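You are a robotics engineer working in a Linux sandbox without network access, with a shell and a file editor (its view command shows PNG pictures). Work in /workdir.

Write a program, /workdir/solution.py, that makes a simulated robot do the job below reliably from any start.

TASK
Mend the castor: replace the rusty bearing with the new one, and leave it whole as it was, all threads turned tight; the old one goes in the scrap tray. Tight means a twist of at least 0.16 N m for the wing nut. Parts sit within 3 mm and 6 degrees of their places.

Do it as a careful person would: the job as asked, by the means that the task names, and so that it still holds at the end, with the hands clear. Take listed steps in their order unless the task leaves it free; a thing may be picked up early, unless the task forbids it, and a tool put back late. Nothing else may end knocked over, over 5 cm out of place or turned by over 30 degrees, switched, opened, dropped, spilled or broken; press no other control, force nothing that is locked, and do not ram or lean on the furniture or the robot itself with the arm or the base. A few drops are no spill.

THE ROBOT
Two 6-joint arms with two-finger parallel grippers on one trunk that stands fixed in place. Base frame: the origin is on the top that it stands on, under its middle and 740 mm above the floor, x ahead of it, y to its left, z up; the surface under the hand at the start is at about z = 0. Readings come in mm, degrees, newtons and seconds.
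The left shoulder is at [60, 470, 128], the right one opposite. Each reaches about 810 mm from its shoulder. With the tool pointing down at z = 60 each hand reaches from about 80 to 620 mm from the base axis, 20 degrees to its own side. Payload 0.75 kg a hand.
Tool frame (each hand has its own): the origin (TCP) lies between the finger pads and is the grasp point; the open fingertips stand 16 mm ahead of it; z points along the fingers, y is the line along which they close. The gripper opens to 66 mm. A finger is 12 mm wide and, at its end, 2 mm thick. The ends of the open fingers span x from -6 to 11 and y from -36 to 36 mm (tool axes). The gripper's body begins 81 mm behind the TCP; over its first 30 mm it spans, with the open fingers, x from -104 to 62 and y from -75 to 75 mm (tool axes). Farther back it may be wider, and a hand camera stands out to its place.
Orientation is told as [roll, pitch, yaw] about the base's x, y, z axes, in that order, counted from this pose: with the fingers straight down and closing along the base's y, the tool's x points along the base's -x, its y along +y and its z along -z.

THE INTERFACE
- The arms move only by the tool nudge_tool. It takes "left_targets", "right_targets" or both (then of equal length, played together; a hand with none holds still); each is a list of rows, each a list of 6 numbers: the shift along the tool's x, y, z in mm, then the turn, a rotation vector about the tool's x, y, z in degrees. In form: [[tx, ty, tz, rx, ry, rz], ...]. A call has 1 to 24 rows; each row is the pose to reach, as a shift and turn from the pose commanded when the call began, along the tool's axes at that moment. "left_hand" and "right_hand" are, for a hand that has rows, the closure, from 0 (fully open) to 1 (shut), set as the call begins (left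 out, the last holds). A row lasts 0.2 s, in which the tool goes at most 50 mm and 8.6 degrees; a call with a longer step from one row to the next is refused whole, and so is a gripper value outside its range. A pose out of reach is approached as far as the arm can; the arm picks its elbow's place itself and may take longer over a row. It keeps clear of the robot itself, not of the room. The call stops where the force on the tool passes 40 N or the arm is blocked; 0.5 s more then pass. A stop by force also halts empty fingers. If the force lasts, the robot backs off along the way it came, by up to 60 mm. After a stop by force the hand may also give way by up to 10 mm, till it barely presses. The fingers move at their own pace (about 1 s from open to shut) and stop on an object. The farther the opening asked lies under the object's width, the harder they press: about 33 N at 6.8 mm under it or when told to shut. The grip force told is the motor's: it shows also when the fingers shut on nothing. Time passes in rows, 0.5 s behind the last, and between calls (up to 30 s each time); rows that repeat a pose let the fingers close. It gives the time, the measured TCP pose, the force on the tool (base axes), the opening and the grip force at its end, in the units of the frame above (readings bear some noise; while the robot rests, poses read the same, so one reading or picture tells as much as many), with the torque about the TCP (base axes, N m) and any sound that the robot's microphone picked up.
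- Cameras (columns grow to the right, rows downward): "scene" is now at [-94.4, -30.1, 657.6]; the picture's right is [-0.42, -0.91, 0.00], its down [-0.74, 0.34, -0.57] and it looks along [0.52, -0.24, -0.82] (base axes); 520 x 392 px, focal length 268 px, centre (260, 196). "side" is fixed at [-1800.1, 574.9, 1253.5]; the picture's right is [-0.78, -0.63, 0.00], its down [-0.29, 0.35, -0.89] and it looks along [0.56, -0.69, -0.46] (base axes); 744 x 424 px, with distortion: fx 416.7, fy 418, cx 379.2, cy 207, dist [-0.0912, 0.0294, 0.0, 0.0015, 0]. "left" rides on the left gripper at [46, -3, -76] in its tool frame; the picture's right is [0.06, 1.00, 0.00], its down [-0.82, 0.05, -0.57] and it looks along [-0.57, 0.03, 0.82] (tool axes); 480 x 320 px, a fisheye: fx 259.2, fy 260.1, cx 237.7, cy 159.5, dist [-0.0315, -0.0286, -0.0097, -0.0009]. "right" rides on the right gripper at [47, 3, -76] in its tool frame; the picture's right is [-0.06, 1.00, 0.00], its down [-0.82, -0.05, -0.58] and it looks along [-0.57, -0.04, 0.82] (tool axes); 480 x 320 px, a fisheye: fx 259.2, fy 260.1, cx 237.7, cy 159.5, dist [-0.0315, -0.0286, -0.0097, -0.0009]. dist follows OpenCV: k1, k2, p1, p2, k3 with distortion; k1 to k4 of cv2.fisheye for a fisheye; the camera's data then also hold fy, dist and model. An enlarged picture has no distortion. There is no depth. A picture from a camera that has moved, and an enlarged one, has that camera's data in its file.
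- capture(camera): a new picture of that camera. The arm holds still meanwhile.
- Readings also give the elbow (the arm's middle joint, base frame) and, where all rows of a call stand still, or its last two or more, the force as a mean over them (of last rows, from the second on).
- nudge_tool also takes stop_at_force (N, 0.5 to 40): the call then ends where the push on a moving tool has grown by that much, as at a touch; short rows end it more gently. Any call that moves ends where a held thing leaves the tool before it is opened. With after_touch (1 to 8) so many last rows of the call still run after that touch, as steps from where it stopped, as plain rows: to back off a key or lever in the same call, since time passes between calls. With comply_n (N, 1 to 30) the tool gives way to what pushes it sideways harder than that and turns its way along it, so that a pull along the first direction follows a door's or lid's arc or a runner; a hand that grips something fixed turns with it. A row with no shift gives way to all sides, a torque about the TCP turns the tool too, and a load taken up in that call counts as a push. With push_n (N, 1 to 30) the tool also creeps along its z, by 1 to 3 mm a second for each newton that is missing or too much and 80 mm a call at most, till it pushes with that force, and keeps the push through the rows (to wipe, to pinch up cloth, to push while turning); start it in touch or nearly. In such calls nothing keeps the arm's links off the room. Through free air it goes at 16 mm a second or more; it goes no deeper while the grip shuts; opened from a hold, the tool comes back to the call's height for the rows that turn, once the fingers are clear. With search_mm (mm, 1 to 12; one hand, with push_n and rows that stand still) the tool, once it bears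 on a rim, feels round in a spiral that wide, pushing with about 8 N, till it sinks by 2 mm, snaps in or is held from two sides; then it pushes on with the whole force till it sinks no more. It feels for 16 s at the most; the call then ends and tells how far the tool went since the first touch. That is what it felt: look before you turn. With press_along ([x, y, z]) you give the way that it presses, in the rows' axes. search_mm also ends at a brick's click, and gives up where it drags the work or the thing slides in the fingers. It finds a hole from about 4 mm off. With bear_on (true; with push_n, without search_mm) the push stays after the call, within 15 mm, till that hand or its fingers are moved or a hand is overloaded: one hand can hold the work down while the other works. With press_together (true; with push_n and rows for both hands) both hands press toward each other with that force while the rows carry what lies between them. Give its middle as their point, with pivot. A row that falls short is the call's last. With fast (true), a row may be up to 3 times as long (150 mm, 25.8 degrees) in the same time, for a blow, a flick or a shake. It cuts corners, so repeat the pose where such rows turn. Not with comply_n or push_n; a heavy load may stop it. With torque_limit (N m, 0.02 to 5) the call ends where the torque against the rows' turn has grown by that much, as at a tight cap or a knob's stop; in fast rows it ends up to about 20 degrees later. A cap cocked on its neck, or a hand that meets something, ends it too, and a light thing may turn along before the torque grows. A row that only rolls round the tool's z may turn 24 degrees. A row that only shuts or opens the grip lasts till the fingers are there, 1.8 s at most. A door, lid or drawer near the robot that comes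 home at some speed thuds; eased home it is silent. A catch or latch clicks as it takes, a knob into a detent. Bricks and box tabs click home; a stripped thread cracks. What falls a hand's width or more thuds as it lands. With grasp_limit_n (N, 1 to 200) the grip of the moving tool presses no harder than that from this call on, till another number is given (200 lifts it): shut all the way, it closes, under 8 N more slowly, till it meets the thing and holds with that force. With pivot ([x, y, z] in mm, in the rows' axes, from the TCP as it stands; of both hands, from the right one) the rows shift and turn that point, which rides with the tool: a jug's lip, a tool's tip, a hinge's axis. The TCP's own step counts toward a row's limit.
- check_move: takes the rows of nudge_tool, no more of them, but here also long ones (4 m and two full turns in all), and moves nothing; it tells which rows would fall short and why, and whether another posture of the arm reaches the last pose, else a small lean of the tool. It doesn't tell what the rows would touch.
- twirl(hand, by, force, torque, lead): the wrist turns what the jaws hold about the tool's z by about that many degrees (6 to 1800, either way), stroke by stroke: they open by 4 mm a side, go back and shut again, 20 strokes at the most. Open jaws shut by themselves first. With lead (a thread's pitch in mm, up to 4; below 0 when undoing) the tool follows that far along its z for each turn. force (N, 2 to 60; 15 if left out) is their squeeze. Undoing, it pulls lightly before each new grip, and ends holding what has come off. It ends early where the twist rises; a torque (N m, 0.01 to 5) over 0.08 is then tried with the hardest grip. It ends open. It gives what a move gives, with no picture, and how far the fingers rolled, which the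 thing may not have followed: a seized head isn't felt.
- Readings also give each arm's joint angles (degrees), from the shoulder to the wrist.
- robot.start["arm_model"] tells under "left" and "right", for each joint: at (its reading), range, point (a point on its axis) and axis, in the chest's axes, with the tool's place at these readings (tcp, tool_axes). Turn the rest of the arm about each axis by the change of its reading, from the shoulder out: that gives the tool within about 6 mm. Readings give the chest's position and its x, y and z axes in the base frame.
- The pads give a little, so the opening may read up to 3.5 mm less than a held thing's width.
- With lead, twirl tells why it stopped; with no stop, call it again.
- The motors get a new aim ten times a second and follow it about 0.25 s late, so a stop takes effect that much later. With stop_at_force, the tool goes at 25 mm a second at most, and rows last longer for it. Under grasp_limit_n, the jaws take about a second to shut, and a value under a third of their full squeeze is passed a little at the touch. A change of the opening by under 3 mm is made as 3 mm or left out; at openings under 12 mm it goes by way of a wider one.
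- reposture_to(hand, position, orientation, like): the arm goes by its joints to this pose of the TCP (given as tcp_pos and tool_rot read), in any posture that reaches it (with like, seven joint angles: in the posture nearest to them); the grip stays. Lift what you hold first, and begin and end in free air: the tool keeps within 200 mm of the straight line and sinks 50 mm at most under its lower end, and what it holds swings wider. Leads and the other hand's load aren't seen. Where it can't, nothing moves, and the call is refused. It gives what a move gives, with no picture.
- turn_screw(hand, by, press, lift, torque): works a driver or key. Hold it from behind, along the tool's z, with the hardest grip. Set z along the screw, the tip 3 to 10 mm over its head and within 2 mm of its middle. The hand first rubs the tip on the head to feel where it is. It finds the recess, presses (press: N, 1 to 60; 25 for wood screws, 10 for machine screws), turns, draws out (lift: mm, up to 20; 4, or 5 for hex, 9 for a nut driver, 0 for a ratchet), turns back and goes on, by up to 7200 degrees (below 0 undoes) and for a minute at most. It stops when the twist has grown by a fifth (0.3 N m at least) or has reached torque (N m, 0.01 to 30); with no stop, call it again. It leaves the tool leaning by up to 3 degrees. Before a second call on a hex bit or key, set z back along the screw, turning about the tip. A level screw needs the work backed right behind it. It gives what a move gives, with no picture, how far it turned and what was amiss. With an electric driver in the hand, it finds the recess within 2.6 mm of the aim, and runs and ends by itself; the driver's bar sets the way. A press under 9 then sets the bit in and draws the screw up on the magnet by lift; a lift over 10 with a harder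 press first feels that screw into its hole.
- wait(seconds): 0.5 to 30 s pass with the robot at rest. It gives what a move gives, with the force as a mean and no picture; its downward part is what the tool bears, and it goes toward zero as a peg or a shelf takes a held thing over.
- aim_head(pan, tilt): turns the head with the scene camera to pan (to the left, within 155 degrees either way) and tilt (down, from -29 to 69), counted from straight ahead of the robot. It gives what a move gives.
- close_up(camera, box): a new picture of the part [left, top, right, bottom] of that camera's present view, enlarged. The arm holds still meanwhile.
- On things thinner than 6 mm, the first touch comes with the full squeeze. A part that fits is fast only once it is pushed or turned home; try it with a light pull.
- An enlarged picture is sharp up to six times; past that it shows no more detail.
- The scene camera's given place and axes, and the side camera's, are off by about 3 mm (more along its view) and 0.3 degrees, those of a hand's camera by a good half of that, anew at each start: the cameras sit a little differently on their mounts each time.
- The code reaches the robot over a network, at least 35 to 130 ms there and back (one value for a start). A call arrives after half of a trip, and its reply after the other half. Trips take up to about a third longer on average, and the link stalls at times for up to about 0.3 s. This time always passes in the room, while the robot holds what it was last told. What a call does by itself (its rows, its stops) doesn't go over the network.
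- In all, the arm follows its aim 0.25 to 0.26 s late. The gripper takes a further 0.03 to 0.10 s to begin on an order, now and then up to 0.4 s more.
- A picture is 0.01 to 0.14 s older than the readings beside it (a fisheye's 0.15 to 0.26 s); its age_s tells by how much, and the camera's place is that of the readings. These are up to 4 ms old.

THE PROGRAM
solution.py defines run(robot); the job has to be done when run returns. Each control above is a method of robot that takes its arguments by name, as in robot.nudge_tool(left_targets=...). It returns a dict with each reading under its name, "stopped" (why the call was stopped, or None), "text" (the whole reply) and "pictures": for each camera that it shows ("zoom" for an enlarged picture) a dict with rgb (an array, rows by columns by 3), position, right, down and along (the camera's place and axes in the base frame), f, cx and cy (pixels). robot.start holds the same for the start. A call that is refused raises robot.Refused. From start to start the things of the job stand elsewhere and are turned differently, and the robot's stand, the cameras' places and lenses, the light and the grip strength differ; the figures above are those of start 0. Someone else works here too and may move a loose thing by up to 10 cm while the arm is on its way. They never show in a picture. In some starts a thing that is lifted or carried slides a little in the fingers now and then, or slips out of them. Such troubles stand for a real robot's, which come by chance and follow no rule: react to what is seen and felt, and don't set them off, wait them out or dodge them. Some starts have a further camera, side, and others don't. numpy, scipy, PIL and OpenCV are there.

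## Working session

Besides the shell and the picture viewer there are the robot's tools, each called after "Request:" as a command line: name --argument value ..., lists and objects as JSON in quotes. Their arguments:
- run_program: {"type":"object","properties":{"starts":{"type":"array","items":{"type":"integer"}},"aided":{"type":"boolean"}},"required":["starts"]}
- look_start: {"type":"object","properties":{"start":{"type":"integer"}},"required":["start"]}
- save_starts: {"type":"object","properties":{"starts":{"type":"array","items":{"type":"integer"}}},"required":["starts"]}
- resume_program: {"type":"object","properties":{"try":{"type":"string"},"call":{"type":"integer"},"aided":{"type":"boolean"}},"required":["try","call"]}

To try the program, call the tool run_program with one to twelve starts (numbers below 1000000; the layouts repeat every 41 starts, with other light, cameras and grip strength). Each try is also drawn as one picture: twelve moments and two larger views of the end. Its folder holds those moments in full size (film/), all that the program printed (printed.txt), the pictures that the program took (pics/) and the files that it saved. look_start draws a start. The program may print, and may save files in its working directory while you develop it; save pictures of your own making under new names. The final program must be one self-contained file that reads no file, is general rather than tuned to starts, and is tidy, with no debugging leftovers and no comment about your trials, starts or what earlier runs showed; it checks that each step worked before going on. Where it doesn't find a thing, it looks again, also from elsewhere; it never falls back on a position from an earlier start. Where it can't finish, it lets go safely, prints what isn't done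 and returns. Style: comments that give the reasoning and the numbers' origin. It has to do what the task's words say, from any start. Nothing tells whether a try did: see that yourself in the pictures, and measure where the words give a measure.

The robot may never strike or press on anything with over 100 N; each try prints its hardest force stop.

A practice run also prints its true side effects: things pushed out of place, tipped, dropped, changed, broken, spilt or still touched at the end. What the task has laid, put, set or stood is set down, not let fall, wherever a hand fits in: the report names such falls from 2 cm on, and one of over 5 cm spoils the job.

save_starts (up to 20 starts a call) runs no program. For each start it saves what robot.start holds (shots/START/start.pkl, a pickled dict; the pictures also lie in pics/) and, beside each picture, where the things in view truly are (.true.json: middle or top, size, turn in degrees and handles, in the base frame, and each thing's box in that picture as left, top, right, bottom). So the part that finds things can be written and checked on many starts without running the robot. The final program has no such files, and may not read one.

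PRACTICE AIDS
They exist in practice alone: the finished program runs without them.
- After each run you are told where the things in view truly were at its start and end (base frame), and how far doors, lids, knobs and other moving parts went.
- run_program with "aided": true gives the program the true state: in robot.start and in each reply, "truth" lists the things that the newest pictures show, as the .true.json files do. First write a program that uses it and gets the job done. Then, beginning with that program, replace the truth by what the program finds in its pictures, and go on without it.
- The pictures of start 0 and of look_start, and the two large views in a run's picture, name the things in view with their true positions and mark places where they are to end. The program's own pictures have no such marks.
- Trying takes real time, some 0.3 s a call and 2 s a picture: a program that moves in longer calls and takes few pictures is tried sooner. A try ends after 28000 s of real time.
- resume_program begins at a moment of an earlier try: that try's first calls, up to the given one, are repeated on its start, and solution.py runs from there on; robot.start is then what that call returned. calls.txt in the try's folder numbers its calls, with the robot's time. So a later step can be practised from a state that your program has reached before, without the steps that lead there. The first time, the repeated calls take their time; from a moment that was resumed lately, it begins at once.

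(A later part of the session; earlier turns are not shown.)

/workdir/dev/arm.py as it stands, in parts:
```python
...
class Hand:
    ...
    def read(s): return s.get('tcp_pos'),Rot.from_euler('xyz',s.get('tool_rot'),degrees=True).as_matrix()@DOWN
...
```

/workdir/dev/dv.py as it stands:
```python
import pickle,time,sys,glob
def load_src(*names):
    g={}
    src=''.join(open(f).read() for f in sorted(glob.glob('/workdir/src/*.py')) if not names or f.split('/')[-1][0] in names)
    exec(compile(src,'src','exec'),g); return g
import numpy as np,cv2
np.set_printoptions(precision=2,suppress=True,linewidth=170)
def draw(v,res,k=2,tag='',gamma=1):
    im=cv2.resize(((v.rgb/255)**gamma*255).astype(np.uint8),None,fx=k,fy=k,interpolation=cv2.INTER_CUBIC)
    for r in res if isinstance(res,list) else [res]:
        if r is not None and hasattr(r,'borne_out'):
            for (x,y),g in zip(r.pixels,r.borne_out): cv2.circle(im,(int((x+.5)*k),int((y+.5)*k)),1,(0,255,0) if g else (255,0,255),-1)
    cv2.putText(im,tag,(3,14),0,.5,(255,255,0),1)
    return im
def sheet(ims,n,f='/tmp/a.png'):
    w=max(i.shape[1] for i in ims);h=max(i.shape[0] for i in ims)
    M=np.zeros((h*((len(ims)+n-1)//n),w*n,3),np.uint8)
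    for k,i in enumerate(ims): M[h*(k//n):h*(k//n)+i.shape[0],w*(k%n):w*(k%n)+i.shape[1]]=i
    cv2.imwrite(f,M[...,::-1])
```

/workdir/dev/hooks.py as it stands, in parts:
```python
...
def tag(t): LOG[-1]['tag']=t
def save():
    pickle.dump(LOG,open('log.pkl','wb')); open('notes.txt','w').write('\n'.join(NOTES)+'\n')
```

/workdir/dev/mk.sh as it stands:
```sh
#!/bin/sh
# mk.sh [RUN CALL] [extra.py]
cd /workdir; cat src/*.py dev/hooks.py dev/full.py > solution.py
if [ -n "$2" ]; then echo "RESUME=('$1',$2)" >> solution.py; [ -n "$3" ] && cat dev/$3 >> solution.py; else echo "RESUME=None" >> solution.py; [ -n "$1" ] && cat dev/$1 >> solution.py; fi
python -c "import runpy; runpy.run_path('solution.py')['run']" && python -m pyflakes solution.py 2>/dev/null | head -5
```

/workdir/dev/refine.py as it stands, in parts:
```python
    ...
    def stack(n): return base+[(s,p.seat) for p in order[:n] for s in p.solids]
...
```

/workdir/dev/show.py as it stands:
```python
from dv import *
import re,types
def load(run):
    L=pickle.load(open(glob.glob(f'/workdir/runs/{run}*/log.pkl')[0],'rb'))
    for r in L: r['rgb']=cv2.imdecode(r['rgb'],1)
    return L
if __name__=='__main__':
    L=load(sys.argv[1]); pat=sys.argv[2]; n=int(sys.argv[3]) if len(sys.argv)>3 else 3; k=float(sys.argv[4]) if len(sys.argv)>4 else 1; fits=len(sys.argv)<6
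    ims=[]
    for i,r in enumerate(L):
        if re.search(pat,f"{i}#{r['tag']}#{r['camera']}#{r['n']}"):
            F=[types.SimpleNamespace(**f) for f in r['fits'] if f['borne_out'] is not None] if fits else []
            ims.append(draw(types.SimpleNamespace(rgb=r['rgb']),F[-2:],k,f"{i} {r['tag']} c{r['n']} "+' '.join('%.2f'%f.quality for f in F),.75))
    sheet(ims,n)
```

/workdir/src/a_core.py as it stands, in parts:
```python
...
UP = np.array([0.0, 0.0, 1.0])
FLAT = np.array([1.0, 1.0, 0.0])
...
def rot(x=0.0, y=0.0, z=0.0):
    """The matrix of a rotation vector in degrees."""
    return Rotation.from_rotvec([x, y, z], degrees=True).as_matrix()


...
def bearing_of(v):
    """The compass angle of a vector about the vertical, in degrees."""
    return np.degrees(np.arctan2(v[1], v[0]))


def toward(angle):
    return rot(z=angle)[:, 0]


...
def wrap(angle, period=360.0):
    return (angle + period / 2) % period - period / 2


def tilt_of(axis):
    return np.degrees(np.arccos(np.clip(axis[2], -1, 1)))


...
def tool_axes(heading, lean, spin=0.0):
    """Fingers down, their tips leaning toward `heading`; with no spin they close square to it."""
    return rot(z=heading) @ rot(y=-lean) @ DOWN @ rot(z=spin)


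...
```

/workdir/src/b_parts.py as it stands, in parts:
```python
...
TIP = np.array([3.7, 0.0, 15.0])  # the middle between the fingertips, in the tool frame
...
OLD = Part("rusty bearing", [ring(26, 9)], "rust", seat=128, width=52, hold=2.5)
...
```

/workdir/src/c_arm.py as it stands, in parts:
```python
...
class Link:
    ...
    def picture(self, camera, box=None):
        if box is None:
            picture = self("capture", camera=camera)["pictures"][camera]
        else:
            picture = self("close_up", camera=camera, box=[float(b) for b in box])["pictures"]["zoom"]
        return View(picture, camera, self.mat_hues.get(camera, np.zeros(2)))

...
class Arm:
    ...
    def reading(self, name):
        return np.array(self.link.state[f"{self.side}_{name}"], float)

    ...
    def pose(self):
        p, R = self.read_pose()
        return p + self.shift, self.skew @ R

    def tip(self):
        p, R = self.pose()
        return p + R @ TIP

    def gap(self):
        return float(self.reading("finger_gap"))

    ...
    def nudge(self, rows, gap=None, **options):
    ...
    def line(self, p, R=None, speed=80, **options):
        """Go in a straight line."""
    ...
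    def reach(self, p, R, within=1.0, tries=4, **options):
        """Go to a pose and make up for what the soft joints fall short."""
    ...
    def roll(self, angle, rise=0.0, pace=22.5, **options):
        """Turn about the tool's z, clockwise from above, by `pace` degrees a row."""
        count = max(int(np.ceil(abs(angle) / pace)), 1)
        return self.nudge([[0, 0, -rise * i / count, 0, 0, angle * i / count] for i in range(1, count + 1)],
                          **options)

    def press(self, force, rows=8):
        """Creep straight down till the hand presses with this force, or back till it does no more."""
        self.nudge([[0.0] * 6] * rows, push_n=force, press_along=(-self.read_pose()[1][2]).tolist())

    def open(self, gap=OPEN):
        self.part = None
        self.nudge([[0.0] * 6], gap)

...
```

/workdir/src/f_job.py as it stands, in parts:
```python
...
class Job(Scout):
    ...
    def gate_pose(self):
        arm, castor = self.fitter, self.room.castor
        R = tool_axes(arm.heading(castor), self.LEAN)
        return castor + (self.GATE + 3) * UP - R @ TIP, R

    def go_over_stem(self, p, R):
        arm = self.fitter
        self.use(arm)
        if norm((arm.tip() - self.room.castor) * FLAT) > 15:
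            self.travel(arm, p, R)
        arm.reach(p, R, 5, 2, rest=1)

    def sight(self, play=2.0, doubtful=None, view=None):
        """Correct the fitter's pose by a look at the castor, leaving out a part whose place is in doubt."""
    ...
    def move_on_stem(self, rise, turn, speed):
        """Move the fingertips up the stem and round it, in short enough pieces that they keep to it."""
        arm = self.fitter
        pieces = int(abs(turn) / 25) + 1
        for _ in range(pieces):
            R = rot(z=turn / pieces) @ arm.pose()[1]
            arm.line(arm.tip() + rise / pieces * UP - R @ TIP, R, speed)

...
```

```bash
cd /workdir; for r in 018 019 020 021 022 023; do echo "== $r"; cut -c1-150 runs/$r*/printed.txt | grep -v "sight" | head -14; done; cd dev; python show.py 032 '^(15|16|31|33)#' 2 1 nofit
```

```text
== 018
  above tip [  0.3  -0.6 142.9] F [-7.1  8.8 -3.2] gap 66.0 0.0
  at tip [  0.4  -0.  130.4] F [-6.   9.9 -3.5] gap 66.0 0.0
  grip tip [  0.5   0.3 130.3] F [-2.7  4.6 -0.6] gap 50.8 33.0
== mark gripped 248
  pull0 tip [  0.5   0.3 130.4] F [-5.5  8.3 -8.6] gap 50.8 32.3
     ([350.0, 70.0, 133.0], -90.0, 0, 128.0) 0.0, -0.0001], [0.0, 1.0, 0.0], [0.0001, 0.0, 1.0]] head pan, tilt: [-3.9, 63.2]
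  pull1 tip [  0.6   0.3 130.4] F [ -5.    7.9 -11.1] gap 50.8 33.1
     ([350.0, 70.0, 133.0], -90.0, 0, 128.0) 0.0, -0.0001], [0.0, 1.0, 0.0], [0.0001, 0.0, 1.0]] head pan, tilt: [-3.9, 63.2]
  pull2 tip [  0.5   0.4 130.5] F [ -4.5   7.6 -15.7] gap 50.8 32.8
     ([350.0, 70.0, 133.0], -90.0, 0, 128.0) 0.0, -0.0002], [0.0, 1.0, 0.0], [0.0002, 0.0, 1.0]] head pan, tilt: [-3.9, 63.2]
  pull3 tip [  0.3   1.1 131.2] F [ -5.8   8.5 -17.3] gap 50.8 33.0
     ([349.0, 71.0, 133.0], -90.0, 1, 128.0) 0.0, -0.0002], [0.0, 1.0, 0.0], [0.0002, 0.0, 1.0]] head pan, tilt: [-3.9, 63.2]
  pull4 tip [  0.2   1.3 131.4] F [ -5.8   7.8 -20.3] gap 50.8 33.2
     ([349.0, 71.0, 133.0], -90.0, 1, 129.0) 0.0, -0.0002], [0.0, 1.0, 0.0], [0.0002, 0.0, 1.0]] head pan, tilt: [-3.9, 63.2]
== 019
-54.04169154179442 130 0
  at tip [ -0.7   0.3 128.6] F [-5.3  7.2 -2.3] gap 66.0 0.1
  grip tip [ -0.3   1.1 128.8] F [-3.1  6.2  0.9] gap 50.8 33.2
  pull0 tip [ -0.2   1.1 128.9] F [ -4.9   8.4 -11.6] gap 50.8 33.1
     ([350.0, 70.0, 133.0], -90.0, 0, 128.0)
  pull1 tip [ -0.7   1.7 129.8] F [ -4.3   8.8 -18.5] gap 50.8 32.6
     ([349.0, 71.0, 133.0], -90.0, 1, 129.0)
  pull2 tip [ -0.9   2.5 132.1] F [ -4.2   9.4 -22. ] gap 50.8 32.7
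     ([349.0, 71.0, 134.0], -91.0, 0, 129.0)
  pull3 tip [ -2.4   4.5 137.3] F [ -5.4   8.2 -20.6] gap 49.6 29.1
     ([350.0, 70.0, 135.0], -98.0, 3, 129.0)
   [259] stopped: stopped in row 4 (left hand): the held thing left the tool; the commanded pose is now the measured one
  pull4 tip [  0.9   0.4 158.6] F [-0.2 -0.2  0.2] gap 11.5 32.4
     ([350.0, 70.0, 136.0], -98.0, 8, 127.0)
== 020
-54.04169154179442 130 12
  at tip [ -1.1   0.6 128.3] F [-6.6  9.6 -2.6] gap 66.0 0.1
  grip tip [ -0.5   1.3 128.3] F [-1.   3.4  1.9] gap 50.8 33.0
  pull0 tip [ -1.    1.8 128.8] F [-5.3  8.1 -9.4] gap 50.8 33.3
     ([349.0, 70.0, 133.0], -90.0, 1, 128.0)
  pull1 tip [ -1.    2.  130.2] F [ -3.    8.7 -16.2] gap 50.8 32.8
     ([349.0, 71.0, 134.0], -90.0, 1, 129.0)
  pull2 tip [ -1.6   3.5 133.5] F [ -4.8   8.4 -18. ] gap 50.5 31.7
     ([350.0, 71.0, 136.0], -94.0, 2, 130.0)
  pull3 tip [ -2.2   3.9 137.8] F [ -6.   10.2 -23.4] gap 49.6 29.1
     ([350.0, 70.0, 139.0], -98.0, 4, 131.0)
  pull4 tip [ -2.    4.2 143.2] F [ -4.1   7.4 -21.9] gap 49.6 28.9
     ([350.0, 70.0, 142.0], -99.0, 8, 132.0)
== 021
-54.04169154179442 124 0
  at tip [ -0.8   1.1 122.4] F [-5.9  9.6 -2. ] gap 66.0 0.2
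  grip tip [  1.1   2.5 122.4] F [-0.7  4.7  0.4] gap 54.2 33.1
  pull0 tip [  1.2   2.6 122.4] F [ -3.4   8.6 -12.1] gap 54.2 32.7
     ([351.0, 70.0, 133.0], -91.0, 0, 128.0)
  pull1 tip [ -0.4   2.8 123.9] F [ -5.4   8.9 -10.9] gap 50.5 33.8
     ([350.0, 71.0, 133.0], -91.0, 1, 128.0)
  pull2 tip [ -1.5   3.9 126. ] F [ -3.5   7.  -19.3] gap 50.2 31.3
     ([350.0, 71.0, 134.0], -94.0, 3, 128.0)
  pull3 tip [ -2.2   4.4 129.5] F [ -3.6   7.4 -23.6] gap 49.6 29.6
     ([350.0, 70.0, 135.0], -97.0, 5, 127.0)
  pull4 tip [ -2.1   4.7 135.2] F [ -4.1   8.4 -24.7] gap 49.6 29.2
     ([350.0, 70.0, 141.0], -97.0, 6, 132.0)
== 022
0 122 0
  at tip [ -0.3  -0.6 121.3] F [ 0.3 -1.1  4.1] gap 66.0 0.0
  grip tip [ -0.3  -0.2 121.3] F [-0.9  1.1  2.8] gap 50.8 33.0
  pull0 tip [ -0.4  -0.1 121.4] F [-2.2  7.9 -7.9] gap 50.8 33.0
     ([350.0, 70.0, 133.0], -90.0, 0, 128.0)
  pull1 tip [ -0.5   0.5 121.9] F [ -2.7   7.7 -15.1] gap 50.8 32.9
     ([350.0, 70.0, 133.0], -90.0, 1, 128.0)
  pull2 tip [ -0.7   0.8 122.4] F [ -2.8   9.1 -21.2] gap 50.8 33.1
     ([349.0, 71.0, 133.0], -90.0, 1, 128.0)
  pull3 tip [ -1.5   0.9 125. ] F [ -2.    8.3 -25.4] gap 51.1 33.1
     ([349.0, 71.0, 135.0], -91.0, 1, 130.0)
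  pull4 tip [ -1.4   1.  130.9] F [ -3.    8.1 -26. ] gap 51.1 33.1
     ([350.0, 71.0, 140.0], -91.0, 1, 135.0)
== 023
  pull0 tip [ -1.4   1.  134.6] F [ -2.2   7.6 -26.1] gap 51.1 33.2
     ([350.0, 71.0, 144.0], -91.0, 1, 139.0)
  pull1 tip [ -1.4   1.1 138.4] F [ -0.6   6.3 -27.3] gap 51.1 33.0
     ([350.0, 71.0, 147.0], -91.0, 1, 142.0)
  pull2 tip [ -1.5   1.2 142.6] F [ -1.3   6.4 -26.6] gap 51.1 33.3
     ([350.0, 71.0, 152.0], -91.0, 1, 147.0)
  pull3 tip [ -1.3   1.3 148.1] F [ -1.3   8.  -26.7] gap 51.1 33.3
     ([350.0, 71.0, 157.0], -91.0, 1, 152.0)
  pull4 tip [ -1.4   1.3 151.3] F [ -1.1   6.1 -28.2] gap 51.1 32.7
     ([350.0, 71.0, 160.0], -91.0, 1, 155.0)
  pull5 tip [ -1.4   1.5 157. ] F [ -1.1   6.2 -27.9] gap 51.1 32.9
     ([350.0, 71.0, 166.0], -91.0, 1, 161.0)
  pull6 tip [ -1.4   1.2 162.4] F [ -1.6   7.5 -27.3] gap 51.1 33.3
     ([350.0, 71.0, 171.0], -91.0, 1, 166.0)
```

View /tmp/a.png

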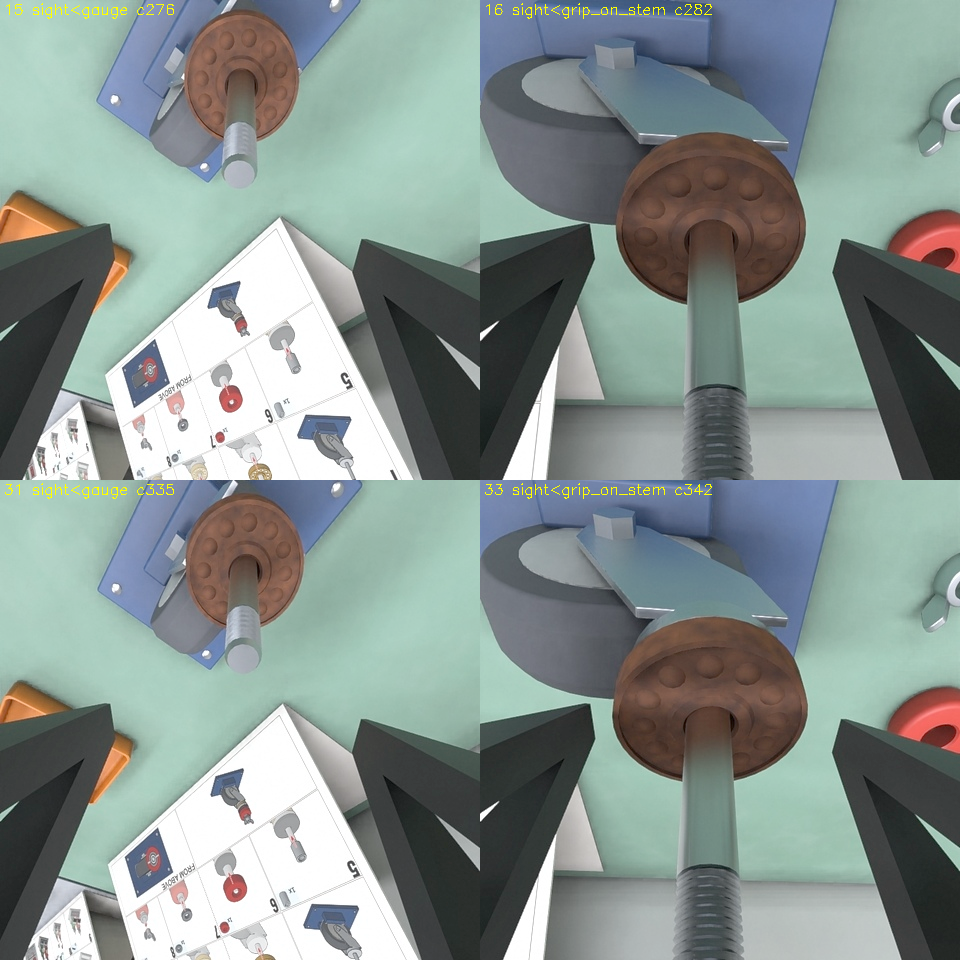

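```bash
cd /workdir/dev; cat > x1.py <<'E'

def tr(J,label):
    a=J.fitter; v=J.link.picture(a.side,a.NEAR); tag(label); t=TRUTH['rusty bearing']
    print(label,a.tip(),a.reading('contact_force').round(),a.gap(),a.reading('gripper_force'),'lean',round(tilt_of(-a.pose()[1][:,2]),1),t['centre'],t['yaw'],t['tilt'],t['foot_top_z'])
def main(J):
    a=J.fitter; a.shift=np.array([-1.2,2.8,.5]); a.skew=rot(-1.9,2.3,0); tr(J,'gripped')
    for i in range(12):
        a.line(a.pose()[0]+(4 if i<6 else 8)*UP,speed=20); tr(J,'up')
E
./mk.sh 032 273 x1.py
```

```text
(no output)
```

Request:
resume_program --try "032_start13" --call 288 --aided true

```text
start 13: the program ran to its end; ended at 446 s after 18 calls; force stops 0; side effects: none; picture: runs/033_start13/film.png
truly, at the start (base frame, mm): new bearing middle [116.0, 50.0, 5.0], turned 70.0 degrees; top race middle [350.0, 70.0, 141.0], turned -90.0 degrees; dust cover middle [350.0, 70.0, 151.0], turned -90.0 degrees; steel sleeve middle [350.0, 70.0, 172.0], turned -90.0 degrees; red bumper middle [350.0, 70.0, 168.0], turned -90.0 degrees; thick washer middle [350.0, 70.0, 190.0], turned -90.0 degrees; wing nut middle [350.0, 70.0, 206.0], turned -90.0 degrees; rusty bearing middle [350.0, 70.0, 133.0], turned -90.0 degrees; castor scrap top [330.0, -230.0, 4.0], turned -90.0 degrees; letter o tile middle [320.0, 515.0, 29.0], turned -90.0 degrees; rupee tile middle [235.0, 515.0, 29.0], turned -90.0 degrees; figure nine tile middle [320.0, 585.0, 29.0], turned -90.0 degrees; letter y tile middle [235.0, 585.0, 29.0], turned -90.0 degrees; figure one tile middle [405.0, 585.0, 29.0], turned -90.0 degrees; tile stand middle [320.0, 585.0, 8.0], turned -90.0 degrees; letter i tile middle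 [320.0, 655.0, 29.0], turned -90.0 degrees
truly, at the end (base frame, mm): new bearing middle [116.0, 50.0, 5.0], turned 70.0 degrees; top race middle [234.0, 58.0, 4.0], turned -104.0 degrees; dust cover middle [463.0, 342.0, 6.0], turned -52.0 degrees; steel sleeve middle [368.0, 312.0, 15.0], turned -46.0 degrees; red bumper middle [444.0, 237.0, 11.0], turned -66.0 degrees; thick washer middle [235.0, 147.0, 3.0], turned -96.0 degrees; wing nut middle [351.0, 205.0, 12.0], turned -36.0 degrees; rusty bearing middle [350.0, 70.0, 134.0], turned -103.0 degrees; castor scrap top [330.0, -230.0, 4.0], turned -90.0 degrees; scrap tray middle [330.0, -230.0, 14.0], turned -90.0 degrees; leaflet middle [580.0, -242.0, 133.0], turned -90.0 degrees; green pump head middle [277.0, -660.0, 14.0], turned -90.0 degrees; valve ball middle [410.0, -650.0, 44.0], turned -90.0 degrees
gripped [350.   70.5 121.4] [ 3. -2.  2.] 50.8 33.2 lean 15.4 [350.0, 70.0, 133.0] -90.0 0 [128.0, 137.0]
up [350.   70.5 121.4] [ 3. -3.  0.] 50.8 32.5 lean 15.4 [350.0, 70.0, 133.0] -90.0 0 [128.0, 137.0]
up [350.   70.5 121.4] [ 4. -4. -4.] 50.8 32.7 lean 15.4 [350.0, 70.0, 133.0] -90.0 0 [128.0, 137.0]
up [349.7  71.1 121.7] [ -0.   4. -12.] 50.8 32.9 lean 15.3 [350.0, 70.0, 133.0] -90.0 0 [128.0, 137.0]
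up [349.3  71.4 121.9] [ -1.   6. -16.] 50.8 33.1 lean 15.0 [349.0, 71.0, 133.0] -90.0 0 [128.0, 138.0]
up [348.7  71.5 122.9] [ -1.   7. -19.] 51.0 33.1 lean 14.7 [349.0, 71.0, 133.0] -90.0 0 [128.0, 138.0]
up [348.6  71.6 123.1] [  2.   3. -20.] 51.0 33.4 lean 14.5 [350.0, 71.0, 133.0] -90.0 1 [128.0, 138.0]
up [346.4  71.3 127.7] [  3.  -1. -19.] 51.0 33.2 lean 13.8 [350.0, 71.0, 133.0] -91.0 1 [128.0, 138.0]
up [340.1  71.1 135.3] [  0.   1. -16.] 49.4 32.6 lean 13.0 [350.0, 70.0, 134.0] -101.0 3 [127.0, 140.0]
   [291] stopped: stopped in row 3 (left hand): the held thing left the tool; the commanded pose is now the measured one
Traceback (most recent call last):
  File "solution.py", line 662, in play
    self.drive(path[start:start + 22], rest * (start + 22 >= len(path)), **options)
    ~~~~~~~~~~^^^^^^^^^^^^^^^^^^^^^^^^^^^^^^^^^^^^^^^^^^^^^^^^^^^^^^^^^^^^^^^^^^^^^
  File "solution.py", line 648, in drive
    self.nudge(rows + rows[-1:] * rest, **options)
    ~~~~~~~~~~^^^^^^^^^^^^^^^^^^^^^^^^^^^^^^^^^^^^
  File "solution.py", line 1727, in _n
    try: return _nudge(s,rows,gap,**k)
                ~~~~~~^^^^^^^^^^^^^^^^
  File "solution.py", line 636, in nudge
    raise Mishap(stopped)
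<run_path>.Mishap: stopped in row 3 (left hand): the held thing left the tool; the commanded pose is now the measured one
left [('rusty bearing', 'in the scrap tray')] calls 291 pics 9 real 14 cpu 0
```

```bash
cd /workdir/dev; cat > x1.py <<'E'

def tru(J):
    a=J.fitter; J.link.picture(a.side,a.NEAR); return TRUTH['rusty bearing']
def trial(J,heading,lean,z,xoff):
    a=J.fitter; c=J.room.castor; R=tool_axes(heading,lean); pl=c+J.room.stack[OLD]*FLAT+xoff*toward(heading)
    a.reach(pl+145*UP-R@TIP,R,1.5,3,rest=1); J.sight(); a.reach(pl+145*UP-R@TIP,R,1.2,2); a.reach(pl+z*UP-R@TIP,R,1,4)
    a.nudge([[0.0]*6],0,grasp_limit_n=200); t0=a.tip(); g=a.gap(); out=[]
    for st in (12,5,4,4,4,4,4,4):
        a.line(a.pose()[0]+st*UP,speed=20); d=a.tip()-t0; out.append('%.0f:%.1f'%(a.reading('contact_force')[2],d[2]))
        if d[2]>4.5: break
    t=tru(J)
    print((heading,lean,z,xoff),'tip',(t0-c),'gap',g,a.gap(),*out,'dxy',d[:2],'B',t['foot_top_z'],t['yaw'],t['tilt'])
    a.press(3,8)
    if t['centre'][2]>134: a.press(30,12); a.press(3,8)
    a.open(); a.line(a.pose()[0]+20*UP)
def main(J):
    a=J.fitter; a.shift=np.array([-1.2,2.8,.5]); a.skew=rot(-1.9,2.3,0)
    for v in VAR: trial(J,*v)
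VAR=[(0,15,124,0),(0,15,121.5,3),(0,15,121.5,-3),(0,4,121.5,0),(0,4,126,0),(-15,15,121.5,0),(-15,15,126,0)]
E
./mk.sh 032 273 x1.py
```

```text
(no output)
```

Request:
resume_program --try "032_start13" --call 285 --aided true

```text
start 13: the program ran to its end; ended at 566 s after 110 calls; force stops 0; side effects: none; picture: runs/034_start13/film.png
truly, at the start (base frame, mm): new bearing middle [116.0, 50.0, 5.0], turned 70.0 degrees; top race middle [350.0, 70.0, 141.0], turned -90.0 degrees; dust cover middle [350.0, 70.0, 151.0], turned -90.0 degrees; steel sleeve middle [350.0, 70.0, 172.0], turned -90.0 degrees; red bumper middle [350.0, 70.0, 168.0], turned -90.0 degrees; thick washer middle [350.0, 70.0, 190.0], turned -90.0 degrees; wing nut middle [350.0, 70.0, 206.0], turned -90.0 degrees; rusty bearing middle [350.0, 70.0, 133.0], turned -90.0 degrees; castor scrap top [330.0, -230.0, 4.0], turned -90.0 degrees; letter o tile middle [320.0, 515.0, 29.0], turned -90.0 degrees; rupee tile middle [235.0, 515.0, 29.0], turned -90.0 degrees; figure nine tile middle [320.0, 585.0, 29.0], turned -90.0 degrees; letter y tile middle [235.0, 585.0, 29.0], turned -90.0 degrees; figure one tile middle [405.0, 585.0, 29.0], turned -90.0 degrees; tile stand middle [320.0, 585.0, 8.0], turned -90.0 degrees; letter i tile middle [320.0, 655.0, 29.0], turned -90.0 degrees
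truly, at the end (base frame, mm): new bearing middle [116.0, 50.0, 5.0], turned 70.0 degrees; top race middle [234.0, 58.0, 4.0], turned -104.0 degrees; dust cover middle [463.0, 342.0, 6.0], turned -52.0 degrees; steel sleeve middle [368.0, 312.0, 15.0], turned -46.0 degrees; red bumper middle [444.0, 237.0, 11.0], turned -66.0 degrees; thick washer middle [235.0, 147.0, 3.0], turned -96.0 degrees; wing nut middle [351.0, 205.0, 12.0], turned -36.0 degrees; rusty bearing middle [350.0, 70.0, 134.0], turned -106.0 degrees; castor scrap top [330.0, -230.0, 4.0], turned -90.0 degrees; scrap tray middle [330.0, -230.0, 14.0], turned -90.0 degrees; leaflet middle [580.0, -242.0, 133.0], turned -90.0 degrees; green pump head middle [277.0, -660.0, 14.0], turned -90.0 degrees; valve ball middle [410.0, -650.0, 44.0], turned -90.0 degrees
(0, 15, 124, 0) tip [ -1.2  -0.6 124. ] gap 51.0 51.0 -20:0.6 -20:3.8 -20:7.7 dxy [-2.9  0.9] B [129.0, 138.0] -91.0 0
(0, 15, 121.5, 3) tip [  2.2   0.3 121.5] gap 51.0 51.3 -20:0.8 -22:2.9 -20:5.4 dxy [-2.7  0. ] B [128.0, 139.0] -91.0 1
(0, 15, 121.5, -3) tip [ -3.   -0.1 122.5] gap 51.0 49.7 -19:3.8 -18:5.8 dxy [-4.3 -0.6] B [127.0, 142.0] -99.0 5
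(0, 4, 121.5, 0) tip [  0.3  -0.  121.7] gap 50.2 49.4 -22:2.5 -24:3.9 -26:5.5 dxy [-1.5  0.1] B [127.0, 144.0] -103.0 7
(0, 4, 126, 0) tip [ -0.3  -0.7 128. ] gap 49.4 49.4 -22:2.2 -24:5.1 dxy [-0.9  1. ] B [132.0, 146.0] -104.0 4
(-15, 15, 121.5, 0) tip [  0.6  -0.7 120.8] gap 51.0 51.0 -16:1.6 -22:3.3 -20:5.4 dxy [-3.8  1.8] B [128.0, 140.0] -105.0 2
(-15, 15, 126, 0) tip [ -0.5   0.  125.4] gap 51.3 51.0 -20:0.3 -19:3.3 -20:4.9 dxy [-2.5  0.6] B [130.0, 139.0] -106.0 0
left [('rusty bearing', 'in the scrap tray')] calls 383 pics 14 real 104 cpu 2
```

```bash
cd /workdir/dev; python - <<'E'
s=open('x1.py').read()
s=s.replace("for st in (12,5,4,4,4,4,4,4):","for st in (14,6,4,4,4,4,4,4,4,4):").replace("if d[2]>4.5: break","if d[2]>11 or a.gap()<46: break")
s=s.replace("a=J.fitter; c=J.room.castor; R=","a=J.fitter; c=J.room.castor; heading+=wrap(tru(J)['yaw'],30); J.move_on_stem(0,wrap(heading-bearing_of(-a.pose()[1][:,0])),60); R=")
s=s[:s.index('VAR=[')]+"VAR=[(-15,15,122,0),(-45,15,124.5,0),(-45,15,124.5,2),(-45,15,128,0),(-45,15,130,0)]\n"
open('x1.py','w').write(s)
E
./mk.sh 032 273 x1.py
```

```text
(no output)
```

Request:
resume_program --try "032_start13" --call 285 --aided true

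```text
start 13: the program ran to its end; ended at 527 s after 75 calls; force stops 0; side effects: none; picture: runs/035_start13/film.png
truly, at the start (base frame, mm): new bearing middle [116.0, 50.0, 5.0], turned 70.0 degrees; top race middle [350.0, 70.0, 141.0], turned -90.0 degrees; dust cover middle [350.0, 70.0, 151.0], turned -90.0 degrees; steel sleeve middle [350.0, 70.0, 172.0], turned -90.0 degrees; red bumper middle [350.0, 70.0, 168.0], turned -90.0 degrees; thick washer middle [350.0, 70.0, 190.0], turned -90.0 degrees; wing nut middle [350.0, 70.0, 206.0], turned -90.0 degrees; rusty bearing middle [350.0, 70.0, 133.0], turned -90.0 degrees; castor scrap top [330.0, -230.0, 4.0], turned -90.0 degrees; letter o tile middle [320.0, 515.0, 29.0], turned -90.0 degrees; rupee tile middle [235.0, 515.0, 29.0], turned -90.0 degrees; figure nine tile middle [320.0, 585.0, 29.0], turned -90.0 degrees; letter y tile middle [235.0, 585.0, 29.0], turned -90.0 degrees; figure one tile middle [405.0, 585.0, 29.0], turned -90.0 degrees; tile stand middle [320.0, 585.0, 8.0], turned -90.0 degrees; letter i tile middle [320.0, 655.0, 29.0], turned -90.0 degrees
truly, at the end (base frame, mm): new bearing middle [116.0, 50.0, 5.0], turned 70.0 degrees; top race middle [234.0, 58.0, 4.0], turned -104.0 degrees; dust cover middle [463.0, 342.0, 6.0], turned -52.0 degrees; steel sleeve middle [368.0, 312.0, 15.0], turned -46.0 degrees; red bumper middle [444.0, 237.0, 11.0], turned -66.0 degrees; thick washer middle [235.0, 147.0, 3.0], turned -96.0 degrees; wing nut middle [351.0, 205.0, 12.0], turned -36.0 degrees; rusty bearing middle [350.0, 71.0, 140.0], turned -90.0 degrees; castor scrap top [330.0, -230.0, 4.0], turned -90.0 degrees; scrap tray middle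 [330.0, -230.0, 14.0], turned -90.0 degrees; leaflet middle [580.0, -242.0, 133.0], turned -90.0 degrees; green pump head middle [277.0, -660.0, 14.0], turned -90.0 degrees; valve ball middle [410.0, -650.0, 44.0], turned -90.0 degrees
(-15.0, 15, 122, 0) tip [ -0.    0.2 121.1] gap 49.4 49.4 -19:3.4 -23:7.2 -25:7.6 -23:9.7 -21:12.8 dxy [-5.2  2.5] B [128.0, 140.0] -90.0 4
(-45.0, 15, 124.5, 0) tip [ -0.2   0.5 124.5] gap 49.4 49.4 -23:2.1 -25:4.6 -26:6.6 -23:8.8 -21:10.8 -22:13.0 dxy [-3.3  3.9] B [126.0, 145.0] -90.0 8
(-45.0, 15, 124.5, 2) tip [ -1.   -3.  122.2] gap 53.2 49.4 -10:1.1 -20:3.3 -22:4.6 -24:6.2 -26:9.7 -26:11.2 dxy [-0.2  4.4] B [135.0, 144.0] -89.0 1
   [348] stopped: stopped in row 2 (left hand): the held thing left the tool; the commanded pose is now the measured one
Traceback (most recent call last):
  File "solution.py", line 662, in play
    self.drive(path[start:start + 22], rest * (start + 22 >= len(path)), **options)
    ~~~~~~~~~~^^^^^^^^^^^^^^^^^^^^^^^^^^^^^^^^^^^^^^^^^^^^^^^^^^^^^^^^^^^^^^^^^^^^^
  File "solution.py", line 648, in drive
    self.nudge(rows + rows[-1:] * rest, **options)
    ~~~~~~~~~~^^^^^^^^^^^^^^^^^^^^^^^^^^^^^^^^^^^^
  File "solution.py", line 1727, in _n
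    try: return _nudge(s,rows,gap,**k)
                ~~~~~~^^^^^^^^^^^^^^^^
  File "solution.py", line 636, in nudge
    raise Mishap(stopped)
<run_path>.Mishap: stopped in row 2 (left hand): the held thing left the tool; the commanded pose is now the measured one
left [('rusty bearing', 'in the scrap tray')] calls 348 pics 11 real 82 cpu 1
```

```bash
cd /workdir/dev; cp x1.py x2.py; cat > x1.py <<'E'

def tr(J,label):
    a=J.fitter; v=J.link.picture(a.side,a.NEAR); tag(label); t=TRUTH['rusty bearing']
    print(label,a.tip(),a.reading('contact_force').round(),a.gap(),a.reading('gripper_force'),'lean',round(tilt_of(-a.pose()[1][:,2]),1),t['centre'],t['yaw'],t['tilt'],t['foot_top_z'])
def main(J):
    a=J.fitter; a.shift=np.array([-1.2,2.8,.5]); a.skew=rot(-1.9,2.3,0); tr(J,'gripped')
    for st in (14,6,4,4,4,4,6,6,6,8):
        a.line(a.pose()[0]+st*UP,speed=20); tr(J,'up')
E
./mk.sh 032 335 x1.py
```

```text
(no output)
```

Request:
resume_program --try "032_start13" --call 350 --aided true

```text
start 13: the program ran to its end; ended at 560 s after 21 calls; force stops 1, the hardest at 40 N; side effects: castor ring old is still touched; picture: runs/036_start13/film.png
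truly, at the start (base frame, mm): new bearing middle [116.0, 50.0, 5.0], turned 70.0 degrees; top race middle [350.0, 70.0, 141.0], turned -90.0 degrees; dust cover middle [350.0, 70.0, 151.0], turned -90.0 degrees; steel sleeve middle [350.0, 70.0, 172.0], turned -90.0 degrees; red bumper middle [350.0, 70.0, 168.0], turned -90.0 degrees; thick washer middle [350.0, 70.0, 190.0], turned -90.0 degrees; wing nut middle [350.0, 70.0, 206.0], turned -90.0 degrees; rusty bearing middle [350.0, 70.0, 133.0], turned -90.0 degrees; castor scrap top [330.0, -230.0, 4.0], turned -90.0 degrees; letter o tile middle [320.0, 515.0, 29.0], turned -90.0 degrees; rupee tile middle [235.0, 515.0, 29.0], turned -90.0 degrees; figure nine tile middle [320.0, 585.0, 29.0], turned -90.0 degrees; letter y tile middle [235.0, 585.0, 29.0], turned -90.0 degrees; figure one tile middle [405.0, 585.0, 29.0], turned -90.0 degrees; tile stand middle [320.0, 585.0, 8.0], turned -90.0 degrees; letter i tile middle [320.0, 655.0, 29.0], turned -90.0 degrees
truly, at the end (base frame, mm): new bearing middle [116.0, 50.0, 5.0], turned 70.0 degrees; top race middle [234.0, 58.0, 4.0], turned -104.0 degrees; dust cover middle [463.0, 342.0, 6.0], turned -52.0 degrees; steel sleeve middle [368.0, 312.0, 15.0], turned -46.0 degrees; red bumper middle [444.0, 237.0, 11.0], turned -66.0 degrees; thick washer middle [235.0, 147.0, 3.0], turned -96.0 degrees; wing nut middle [351.0, 205.0, 12.0], turned -36.0 degrees; rusty bearing middle [350.0, 70.0, 178.0], turned -119.0 degrees; castor scrap top [330.0, -230.0, 4.0], turned -90.0 degrees; scrap tray middle [330.0, -230.0, 14.0], turned -90.0 degrees; leaflet middle [580.0, -242.0, 133.0], turned -90.0 degrees; valve ball middle [410.0, -650.0, 44.0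], turned -90.0 degrees; green pump head middle [277.0, -660.0, 14.0], turned -90.0 degrees; pump spring middle [410.0, -705.0, 34.0], turned -90.0 degrees
gripped [356.   70.7 123.1] [  7. -14.  -0.] 49.4 33.2 lean 15.6 [350.0, 71.0, 136.0] -118.0 7 [126.0, 145.0]
up [355.5  70.6 124.1] [ -1.   4. -26.] 49.4 32.7 lean 14.8 [350.0, 71.0, 136.0] -119.0 8 [126.0, 145.0]
up [355.5  70.6 125.6] [ -0.   3. -31.] 49.7 32.1 lean 14.6 [350.0, 70.0, 136.0] -119.0 9 [127.0, 146.0]
up [355.3  70.6 126.7] [  2.   1. -31.] 49.7 32.6 lean 14.5 [350.0, 70.0, 137.0] -119.0 9 [128.0, 147.0]
up [355.2  70.8 129.5] [  2.  -1. -32.] 49.7 33.3 lean 14.4 [350.0, 70.0, 140.0] -119.0 9 [130.0, 149.0]
up [355.2  70.7 132.9] [  3.   1. -32.] 49.7 32.6 lean 14.3 [350.0, 70.0, 143.0] -119.0 9 [134.0, 153.0]
up [355.1  71.  137.8] [  1.   1. -30.] 49.7 32.8 lean 14.1 [350.0, 70.0, 148.0] -119.0 9 [139.0, 158.0]
up [355.4  71.  144.6] [  2.   1. -31.] 49.7 32.2 lean 14.0 [350.0, 70.0, 155.0] -119.0 9 [145.0, 164.0]
up [355.1  70.8 150.5] [  1.   1. -30.] 49.7 32.7 lean 13.8 [350.0, 71.0, 161.0] -119.0 9 [152.0, 171.0]
up [355.1  70.8 157.9] [  0.   1. -31.] 49.7 33.1 lean 13.7 [350.0, 71.0, 168.0] -119.0 9 [159.0, 178.0]
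up [355.   70.8 167.6] [  0.   3. -30.] 49.7 33.0 lean 13.4 [350.0, 70.0, 178.0] -119.0 9 [169.0, 188.0]
left [('rusty bearing', 'in the scrap tray')] calls 356 pics 11 real 19 cpu 1
```

```bash
cd /workdir/dev; python - <<'E'
import sys; sys.path.insert(0,'/workdir/dev')
from show import *
from PIL import Image
A=load('036'); B=load('033')
ims=[A[0],A[2],A[7],B[0],B[5],B[7]]
W=np.vstack([np.hstack([r['rgb'][120:400,80:400] for r in ims[k:k+3]]) for k in(0,3)])
Image.fromarray(W).resize((1344,784),Image.LANCZOS).save('/tmp/a.png')
E
```

```text
(no output)
```

View /tmp/a.png

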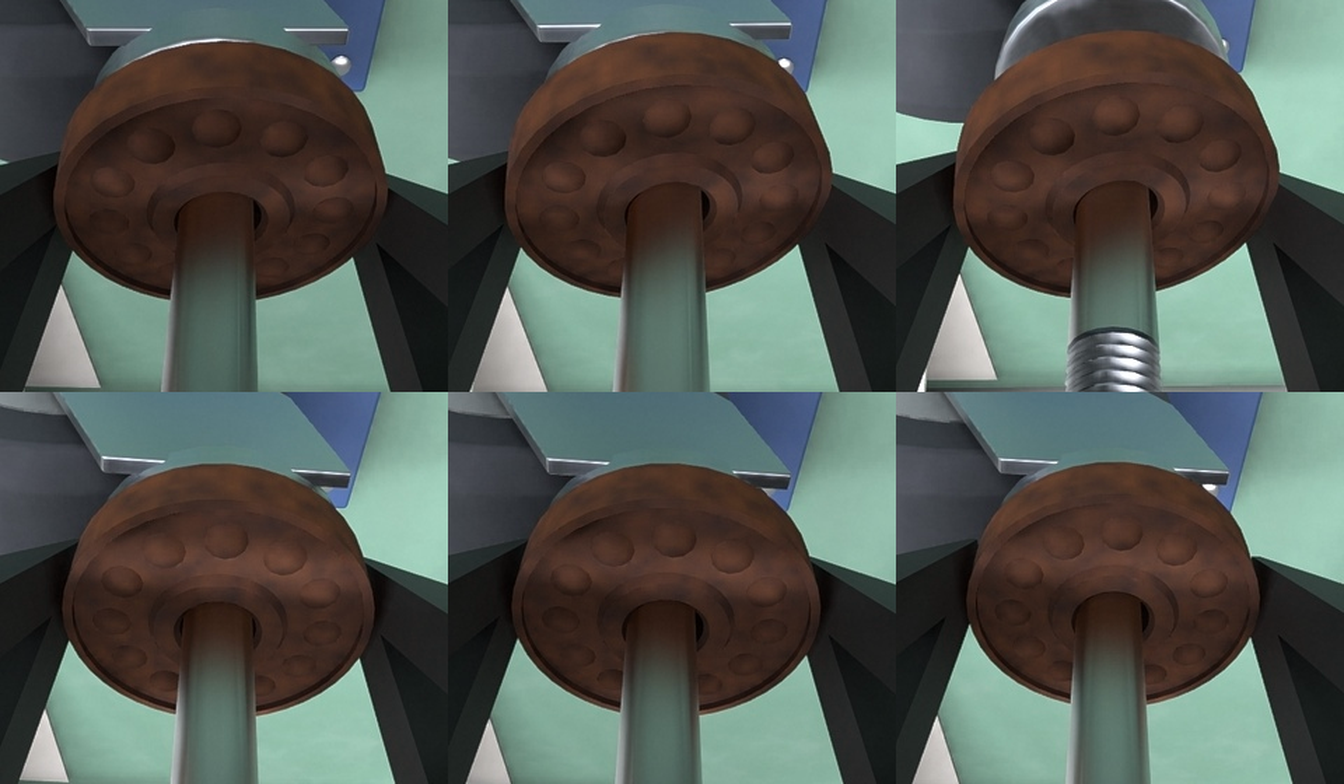

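```bash
cd /workdir/dev; cat > x1.py <<'E'

def trial(J,heading,lean,z,xoff,mode=''):
    a=J.fitter; c=J.room.castor; J.move_on_stem(0,wrap(heading-bearing_of(-a.pose()[1][:,0])),60); R=tool_axes(heading,lean); pl=c+xoff*toward(heading)
    a.reach(pl+max(z,135)*UP-R@TIP,R,1.5,3,rest=1); a.reach(pl+z*UP-R@TIP,R,1,4)
    a.nudge([[0.0]*6],0,grasp_limit_n=200)
    if mode=='again': a.nudge([[0.0]*6]*5,0)
    if mode=='wiggle': a.nudge([[0,y,0,0,0,0] for y in(5,10,10,0,-10,-10,0,0)],0)
    if mode=='twist': a.roll(12)
    t0=a.tip(); g=a.gap(); out=[]
    for st in (12,5,4,4,4,4,4):
        a.line(a.pose()[0]+st*UP,speed=20); d=a.tip()-t0; out.append('%.0f:%.1f'%(a.reading('contact_force')[2],d[2]))
        if d[2]>5 or a.reading('contact_force')[2]<-34: break
    print((heading,lean,z,xoff,mode),'tip',(t0-c),'gap',g,a.gap(),*out,'dxy',d[:2])
    a.press(3,8); a.open(); a.line(a.pose()[0]+15*UP)
def main(J):
    a=J.fitter; J.go_over_stem(*J.gate_pose()); J.sight(); J.move_on_stem(-100,0,80); J.sight()
    for v in VAR:
        try: trial(J,*v)
        except Mishap as m: print(v,m); a.open()
VAR=[(-54,15,165,0),(-54,15,165,0,'again'),(-54,15,165,0,'wiggle'),(-54,15,165,0,'twist'),(-54,15,165,5),(-54,15,165,-5),(-54,3,165,0),
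(0,15,121.5,0),(0,15,121.5,0,'wiggle'),(0,15,121.5,4),(0,15,121.5,7),(0,15,121.5,-4),(0,3,121.5,0),(0,25,121.5,0)]
E
./mk.sh 032 394 x1.py
```

```text
(no output)
```

Request:
resume_program --try "032_start13" --call 394 --aided true

```text
start 13: the program ran to its end; ended at 617 s after 1 calls; force stops 8, the hardest at 48 N; side effects: none; picture: runs/037_start13/film.png
truly, at the start (base frame, mm): new bearing middle [116.0, 50.0, 5.0], turned 70.0 degrees; top race middle [350.0, 70.0, 141.0], turned -90.0 degrees; dust cover middle [350.0, 70.0, 151.0], turned -90.0 degrees; steel sleeve middle [350.0, 70.0, 172.0], turned -90.0 degrees; red bumper middle [350.0, 70.0, 168.0], turned -90.0 degrees; thick washer middle [350.0, 70.0, 190.0], turned -90.0 degrees; wing nut middle [350.0, 70.0, 206.0], turned -90.0 degrees; rusty bearing middle [350.0, 70.0, 133.0], turned -90.0 degrees; castor scrap top [330.0, -230.0, 4.0], turned -90.0 degrees; letter o tile middle [320.0, 515.0, 29.0], turned -90.0 degrees; rupee tile middle [235.0, 515.0, 29.0], turned -90.0 degrees; figure nine tile middle [320.0, 585.0, 29.0], turned -90.0 degrees; letter y tile middle [235.0, 585.0, 29.0], turned -90.0 degrees; figure one tile middle [405.0, 585.0, 29.0], turned -90.0 degrees; tile stand middle [320.0, 585.0, 8.0], turned -90.0 degrees; letter i tile middle [320.0, 655.0, 29.0], turned -90.0 degrees
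truly, at the end (base frame, mm): new bearing middle [116.0, 50.0, 5.0], turned 70.0 degrees; top race middle [234.0, 58.0, 4.0], turned -104.0 degrees; dust cover middle [463.0, 342.0, 6.0], turned -52.0 degrees; steel sleeve middle [368.0, 312.0, 15.0], turned -46.0 degrees; red bumper middle [444.0, 237.0, 11.0], turned -66.0 degrees; thick washer middle [235.0, 147.0, 3.0], turned -96.0 degrees; wing nut middle [351.0, 205.0, 12.0], turned -36.0 degrees; rusty bearing middle [350.0, 70.0, 143.0], turned -164.0 degrees; castor scrap top [330.0, -230.0, 4.0], turned -90.0 degrees; scrap tray middle [330.0, -230.0, 14.0], turned -90.0 degrees; valve ball middle [410.0, -650.0, 44.0], turned -90.0 degrees; green pump head middle [277.0, -660.0, 14.0], turned -90.0 degrees; leaflet middle [580.0, -242.0, 133.0], turned -90.0 degrees; pump spring middle [410.0, -705.0, 34.0], turned -90.0 degrees
Traceback (most recent call last):
  File "solution.py", line 662, in play
    self.drive(path[start:start + 22], rest * (start + 22 >= len(path)), **options)
    ~~~~~~~~~~^^^^^^^^^^^^^^^^^^^^^^^^^^^^^^^^^^^^^^^^^^^^^^^^^^^^^^^^^^^^^^^^^^^^^
  File "solution.py", line 648, in drive
    self.nudge(rows + rows[-1:] * rest, **options)
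    ~~~~~~~~~~^^^^^^^^^^^^^^^^^^^^^^^^^^^^^^^^^^^^
  File "solution.py", line 1727, in _n
    try: return _nudge(s,rows,gap,**k)
                ~~~~~~^^^^^^^^^^^^^^^^
  File "solution.py", line 632, in nudge
    raise Mishap(f"the {name} has left the fingers")
<run_path>.Mishap: the rusty bearing has left the fingers
left [('rusty bearing', 'in the scrap tray')] calls 395 pics 0 real 3 cpu 0
```

```bash
cd /workdir/dev; python - <<'E'
s=open('x1.py').read()
s=s[:s.index('VAR=[')]+"""VAR=[(-54,15,165,0),(-54,15,165,0,'again'),(-54,15,165,0,'wiggle'),(-54,15,165,0,'twist'),(-54,15,165,5),(-54,15,165,-4),(-54,3,165,0)]
"""
s=s.replace("J.move_on_stem(-100,0,80)","J.move_on_stem(-80,0,80)")
open('x1.py','w').write(s)
E
./mk.sh 032 273 x1.py
```

```text
(no output)
```

Request:
resume_program --try "032_start13" --call 273 --aided true

```text
start 13: the program ran to its end; ended at 549 s after 105 calls; force stops 0; side effects: none; picture: runs/038_start13/film.png
truly, at the start (base frame, mm): new bearing middle [116.0, 50.0, 5.0], turned 70.0 degrees; top race middle [350.0, 70.0, 141.0], turned -90.0 degrees; dust cover middle [350.0, 70.0, 151.0], turned -90.0 degrees; steel sleeve middle [350.0, 70.0, 172.0], turned -90.0 degrees; red bumper middle [350.0, 70.0, 168.0], turned -90.0 degrees; thick washer middle [350.0, 70.0, 190.0], turned -90.0 degrees; wing nut middle [350.0, 70.0, 206.0], turned -90.0 degrees; rusty bearing middle [350.0, 70.0, 133.0], turned -90.0 degrees; castor scrap top [330.0, -230.0, 4.0], turned -90.0 degrees; letter o tile middle [320.0, 515.0, 29.0], turned -90.0 degrees; rupee tile middle [235.0, 515.0, 29.0], turned -90.0 degrees; figure nine tile middle [320.0, 585.0, 29.0], turned -90.0 degrees; letter y tile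 middle [235.0, 585.0, 29.0], turned -90.0 degrees; figure one tile middle [405.0, 585.0, 29.0], turned -90.0 degrees; tile stand middle [320.0, 585.0, 8.0], turned -90.0 degrees; letter i tile middle [320.0, 655.0, 29.0], turned -90.0 degrees
truly, at the end (base frame, mm): new bearing middle [116.0, 50.0, 5.0], turned 70.0 degrees; top race middle [234.0, 58.0, 4.0], turned -104.0 degrees; dust cover middle [463.0, 342.0, 6.0], turned -52.0 degrees; steel sleeve middle [368.0, 312.0, 15.0], turned -46.0 degrees; red bumper middle [444.0, 237.0, 11.0], turned -66.0 degrees; thick washer middle [235.0, 147.0, 3.0], turned -96.0 degrees; wing nut middle [351.0, 205.0, 12.0], turned -36.0 degrees; rusty bearing middle [350.0, 70.0, 133.0], turned -90.0 degrees; castor scrap top [330.0, -230.0, 4.0], turned -90.0 degrees; scrap tray middle [330.0, -230.0, 14.0], turned -90.0 degrees; leaflet middle [580.0, -242.0, 133.0], turned -90.0 degrees; green pump head middle [277.0, -660.0, 14.0], turned -90.0 degrees; valve ball middle [410.0, -650.0, 44.0], turned -90.0 degrees
(-54, 15, 165, 0, '') tip [ -0.4   0.1 164.4] gap 11.6 11.6 -22:0.1 -26:0.1 -30:0.1 -33:0.1 -36:0.2 dxy [-0.3 -0. ]
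(-54, 15, 165, 0, 'again') tip [ -0.3   0.1 165.3] gap 11.6 11.6 -19:-0.0 -27:0.1 -29:0.1 -32:0.1 -37:0.2 dxy [-0.3  0.1]
(-54, 15, 165, 0, 'wiggle') tip [  1.1  -1.8 166.5] gap 11.6 11.6 -15:0.1 -19:0.1 -23:0.1 -26:0.1 -28:0.1 -33:0.1 -37:0.2 dxy [-0.3  0.2]
(-54, 15, 165, 0, 'twist') tip [  0.8  -1.9 166.4] gap 11.9 11.6 -22:-0.0 -25:-0.0 -29:-0.0 -32:-0.0 -36:0.1 dxy [-0.4  0.1]
(-54, 15, 165, 5, '') tip [  2.3  -3.7 163.5] gap 11.6 11.6 -24:-0.0 -28:-0.0 -32:-0.0 -34:0.1 dxy [-0.3 -0.1]
(-54, 15, 165, -4, '') tip [ -2.8   3.8 165.8] gap 11.6 11.6 -24:0.1 -28:0.2 -31:0.0 -34:0.1 dxy [-0.4  0. ]
(-54, 3, 165, 0, '') tip [  0.4  -0.2 164.5] gap 11.6 11.6 -14:0.1 -12:0.0 -10:0.1 -11:0.0 -9:0.1 -10:0.0 -11:-0.0 dxy [-0.3  0.2]
left [('rusty bearing', 'in the scrap tray')] calls 378 pics 2 real 88 cpu 1
```

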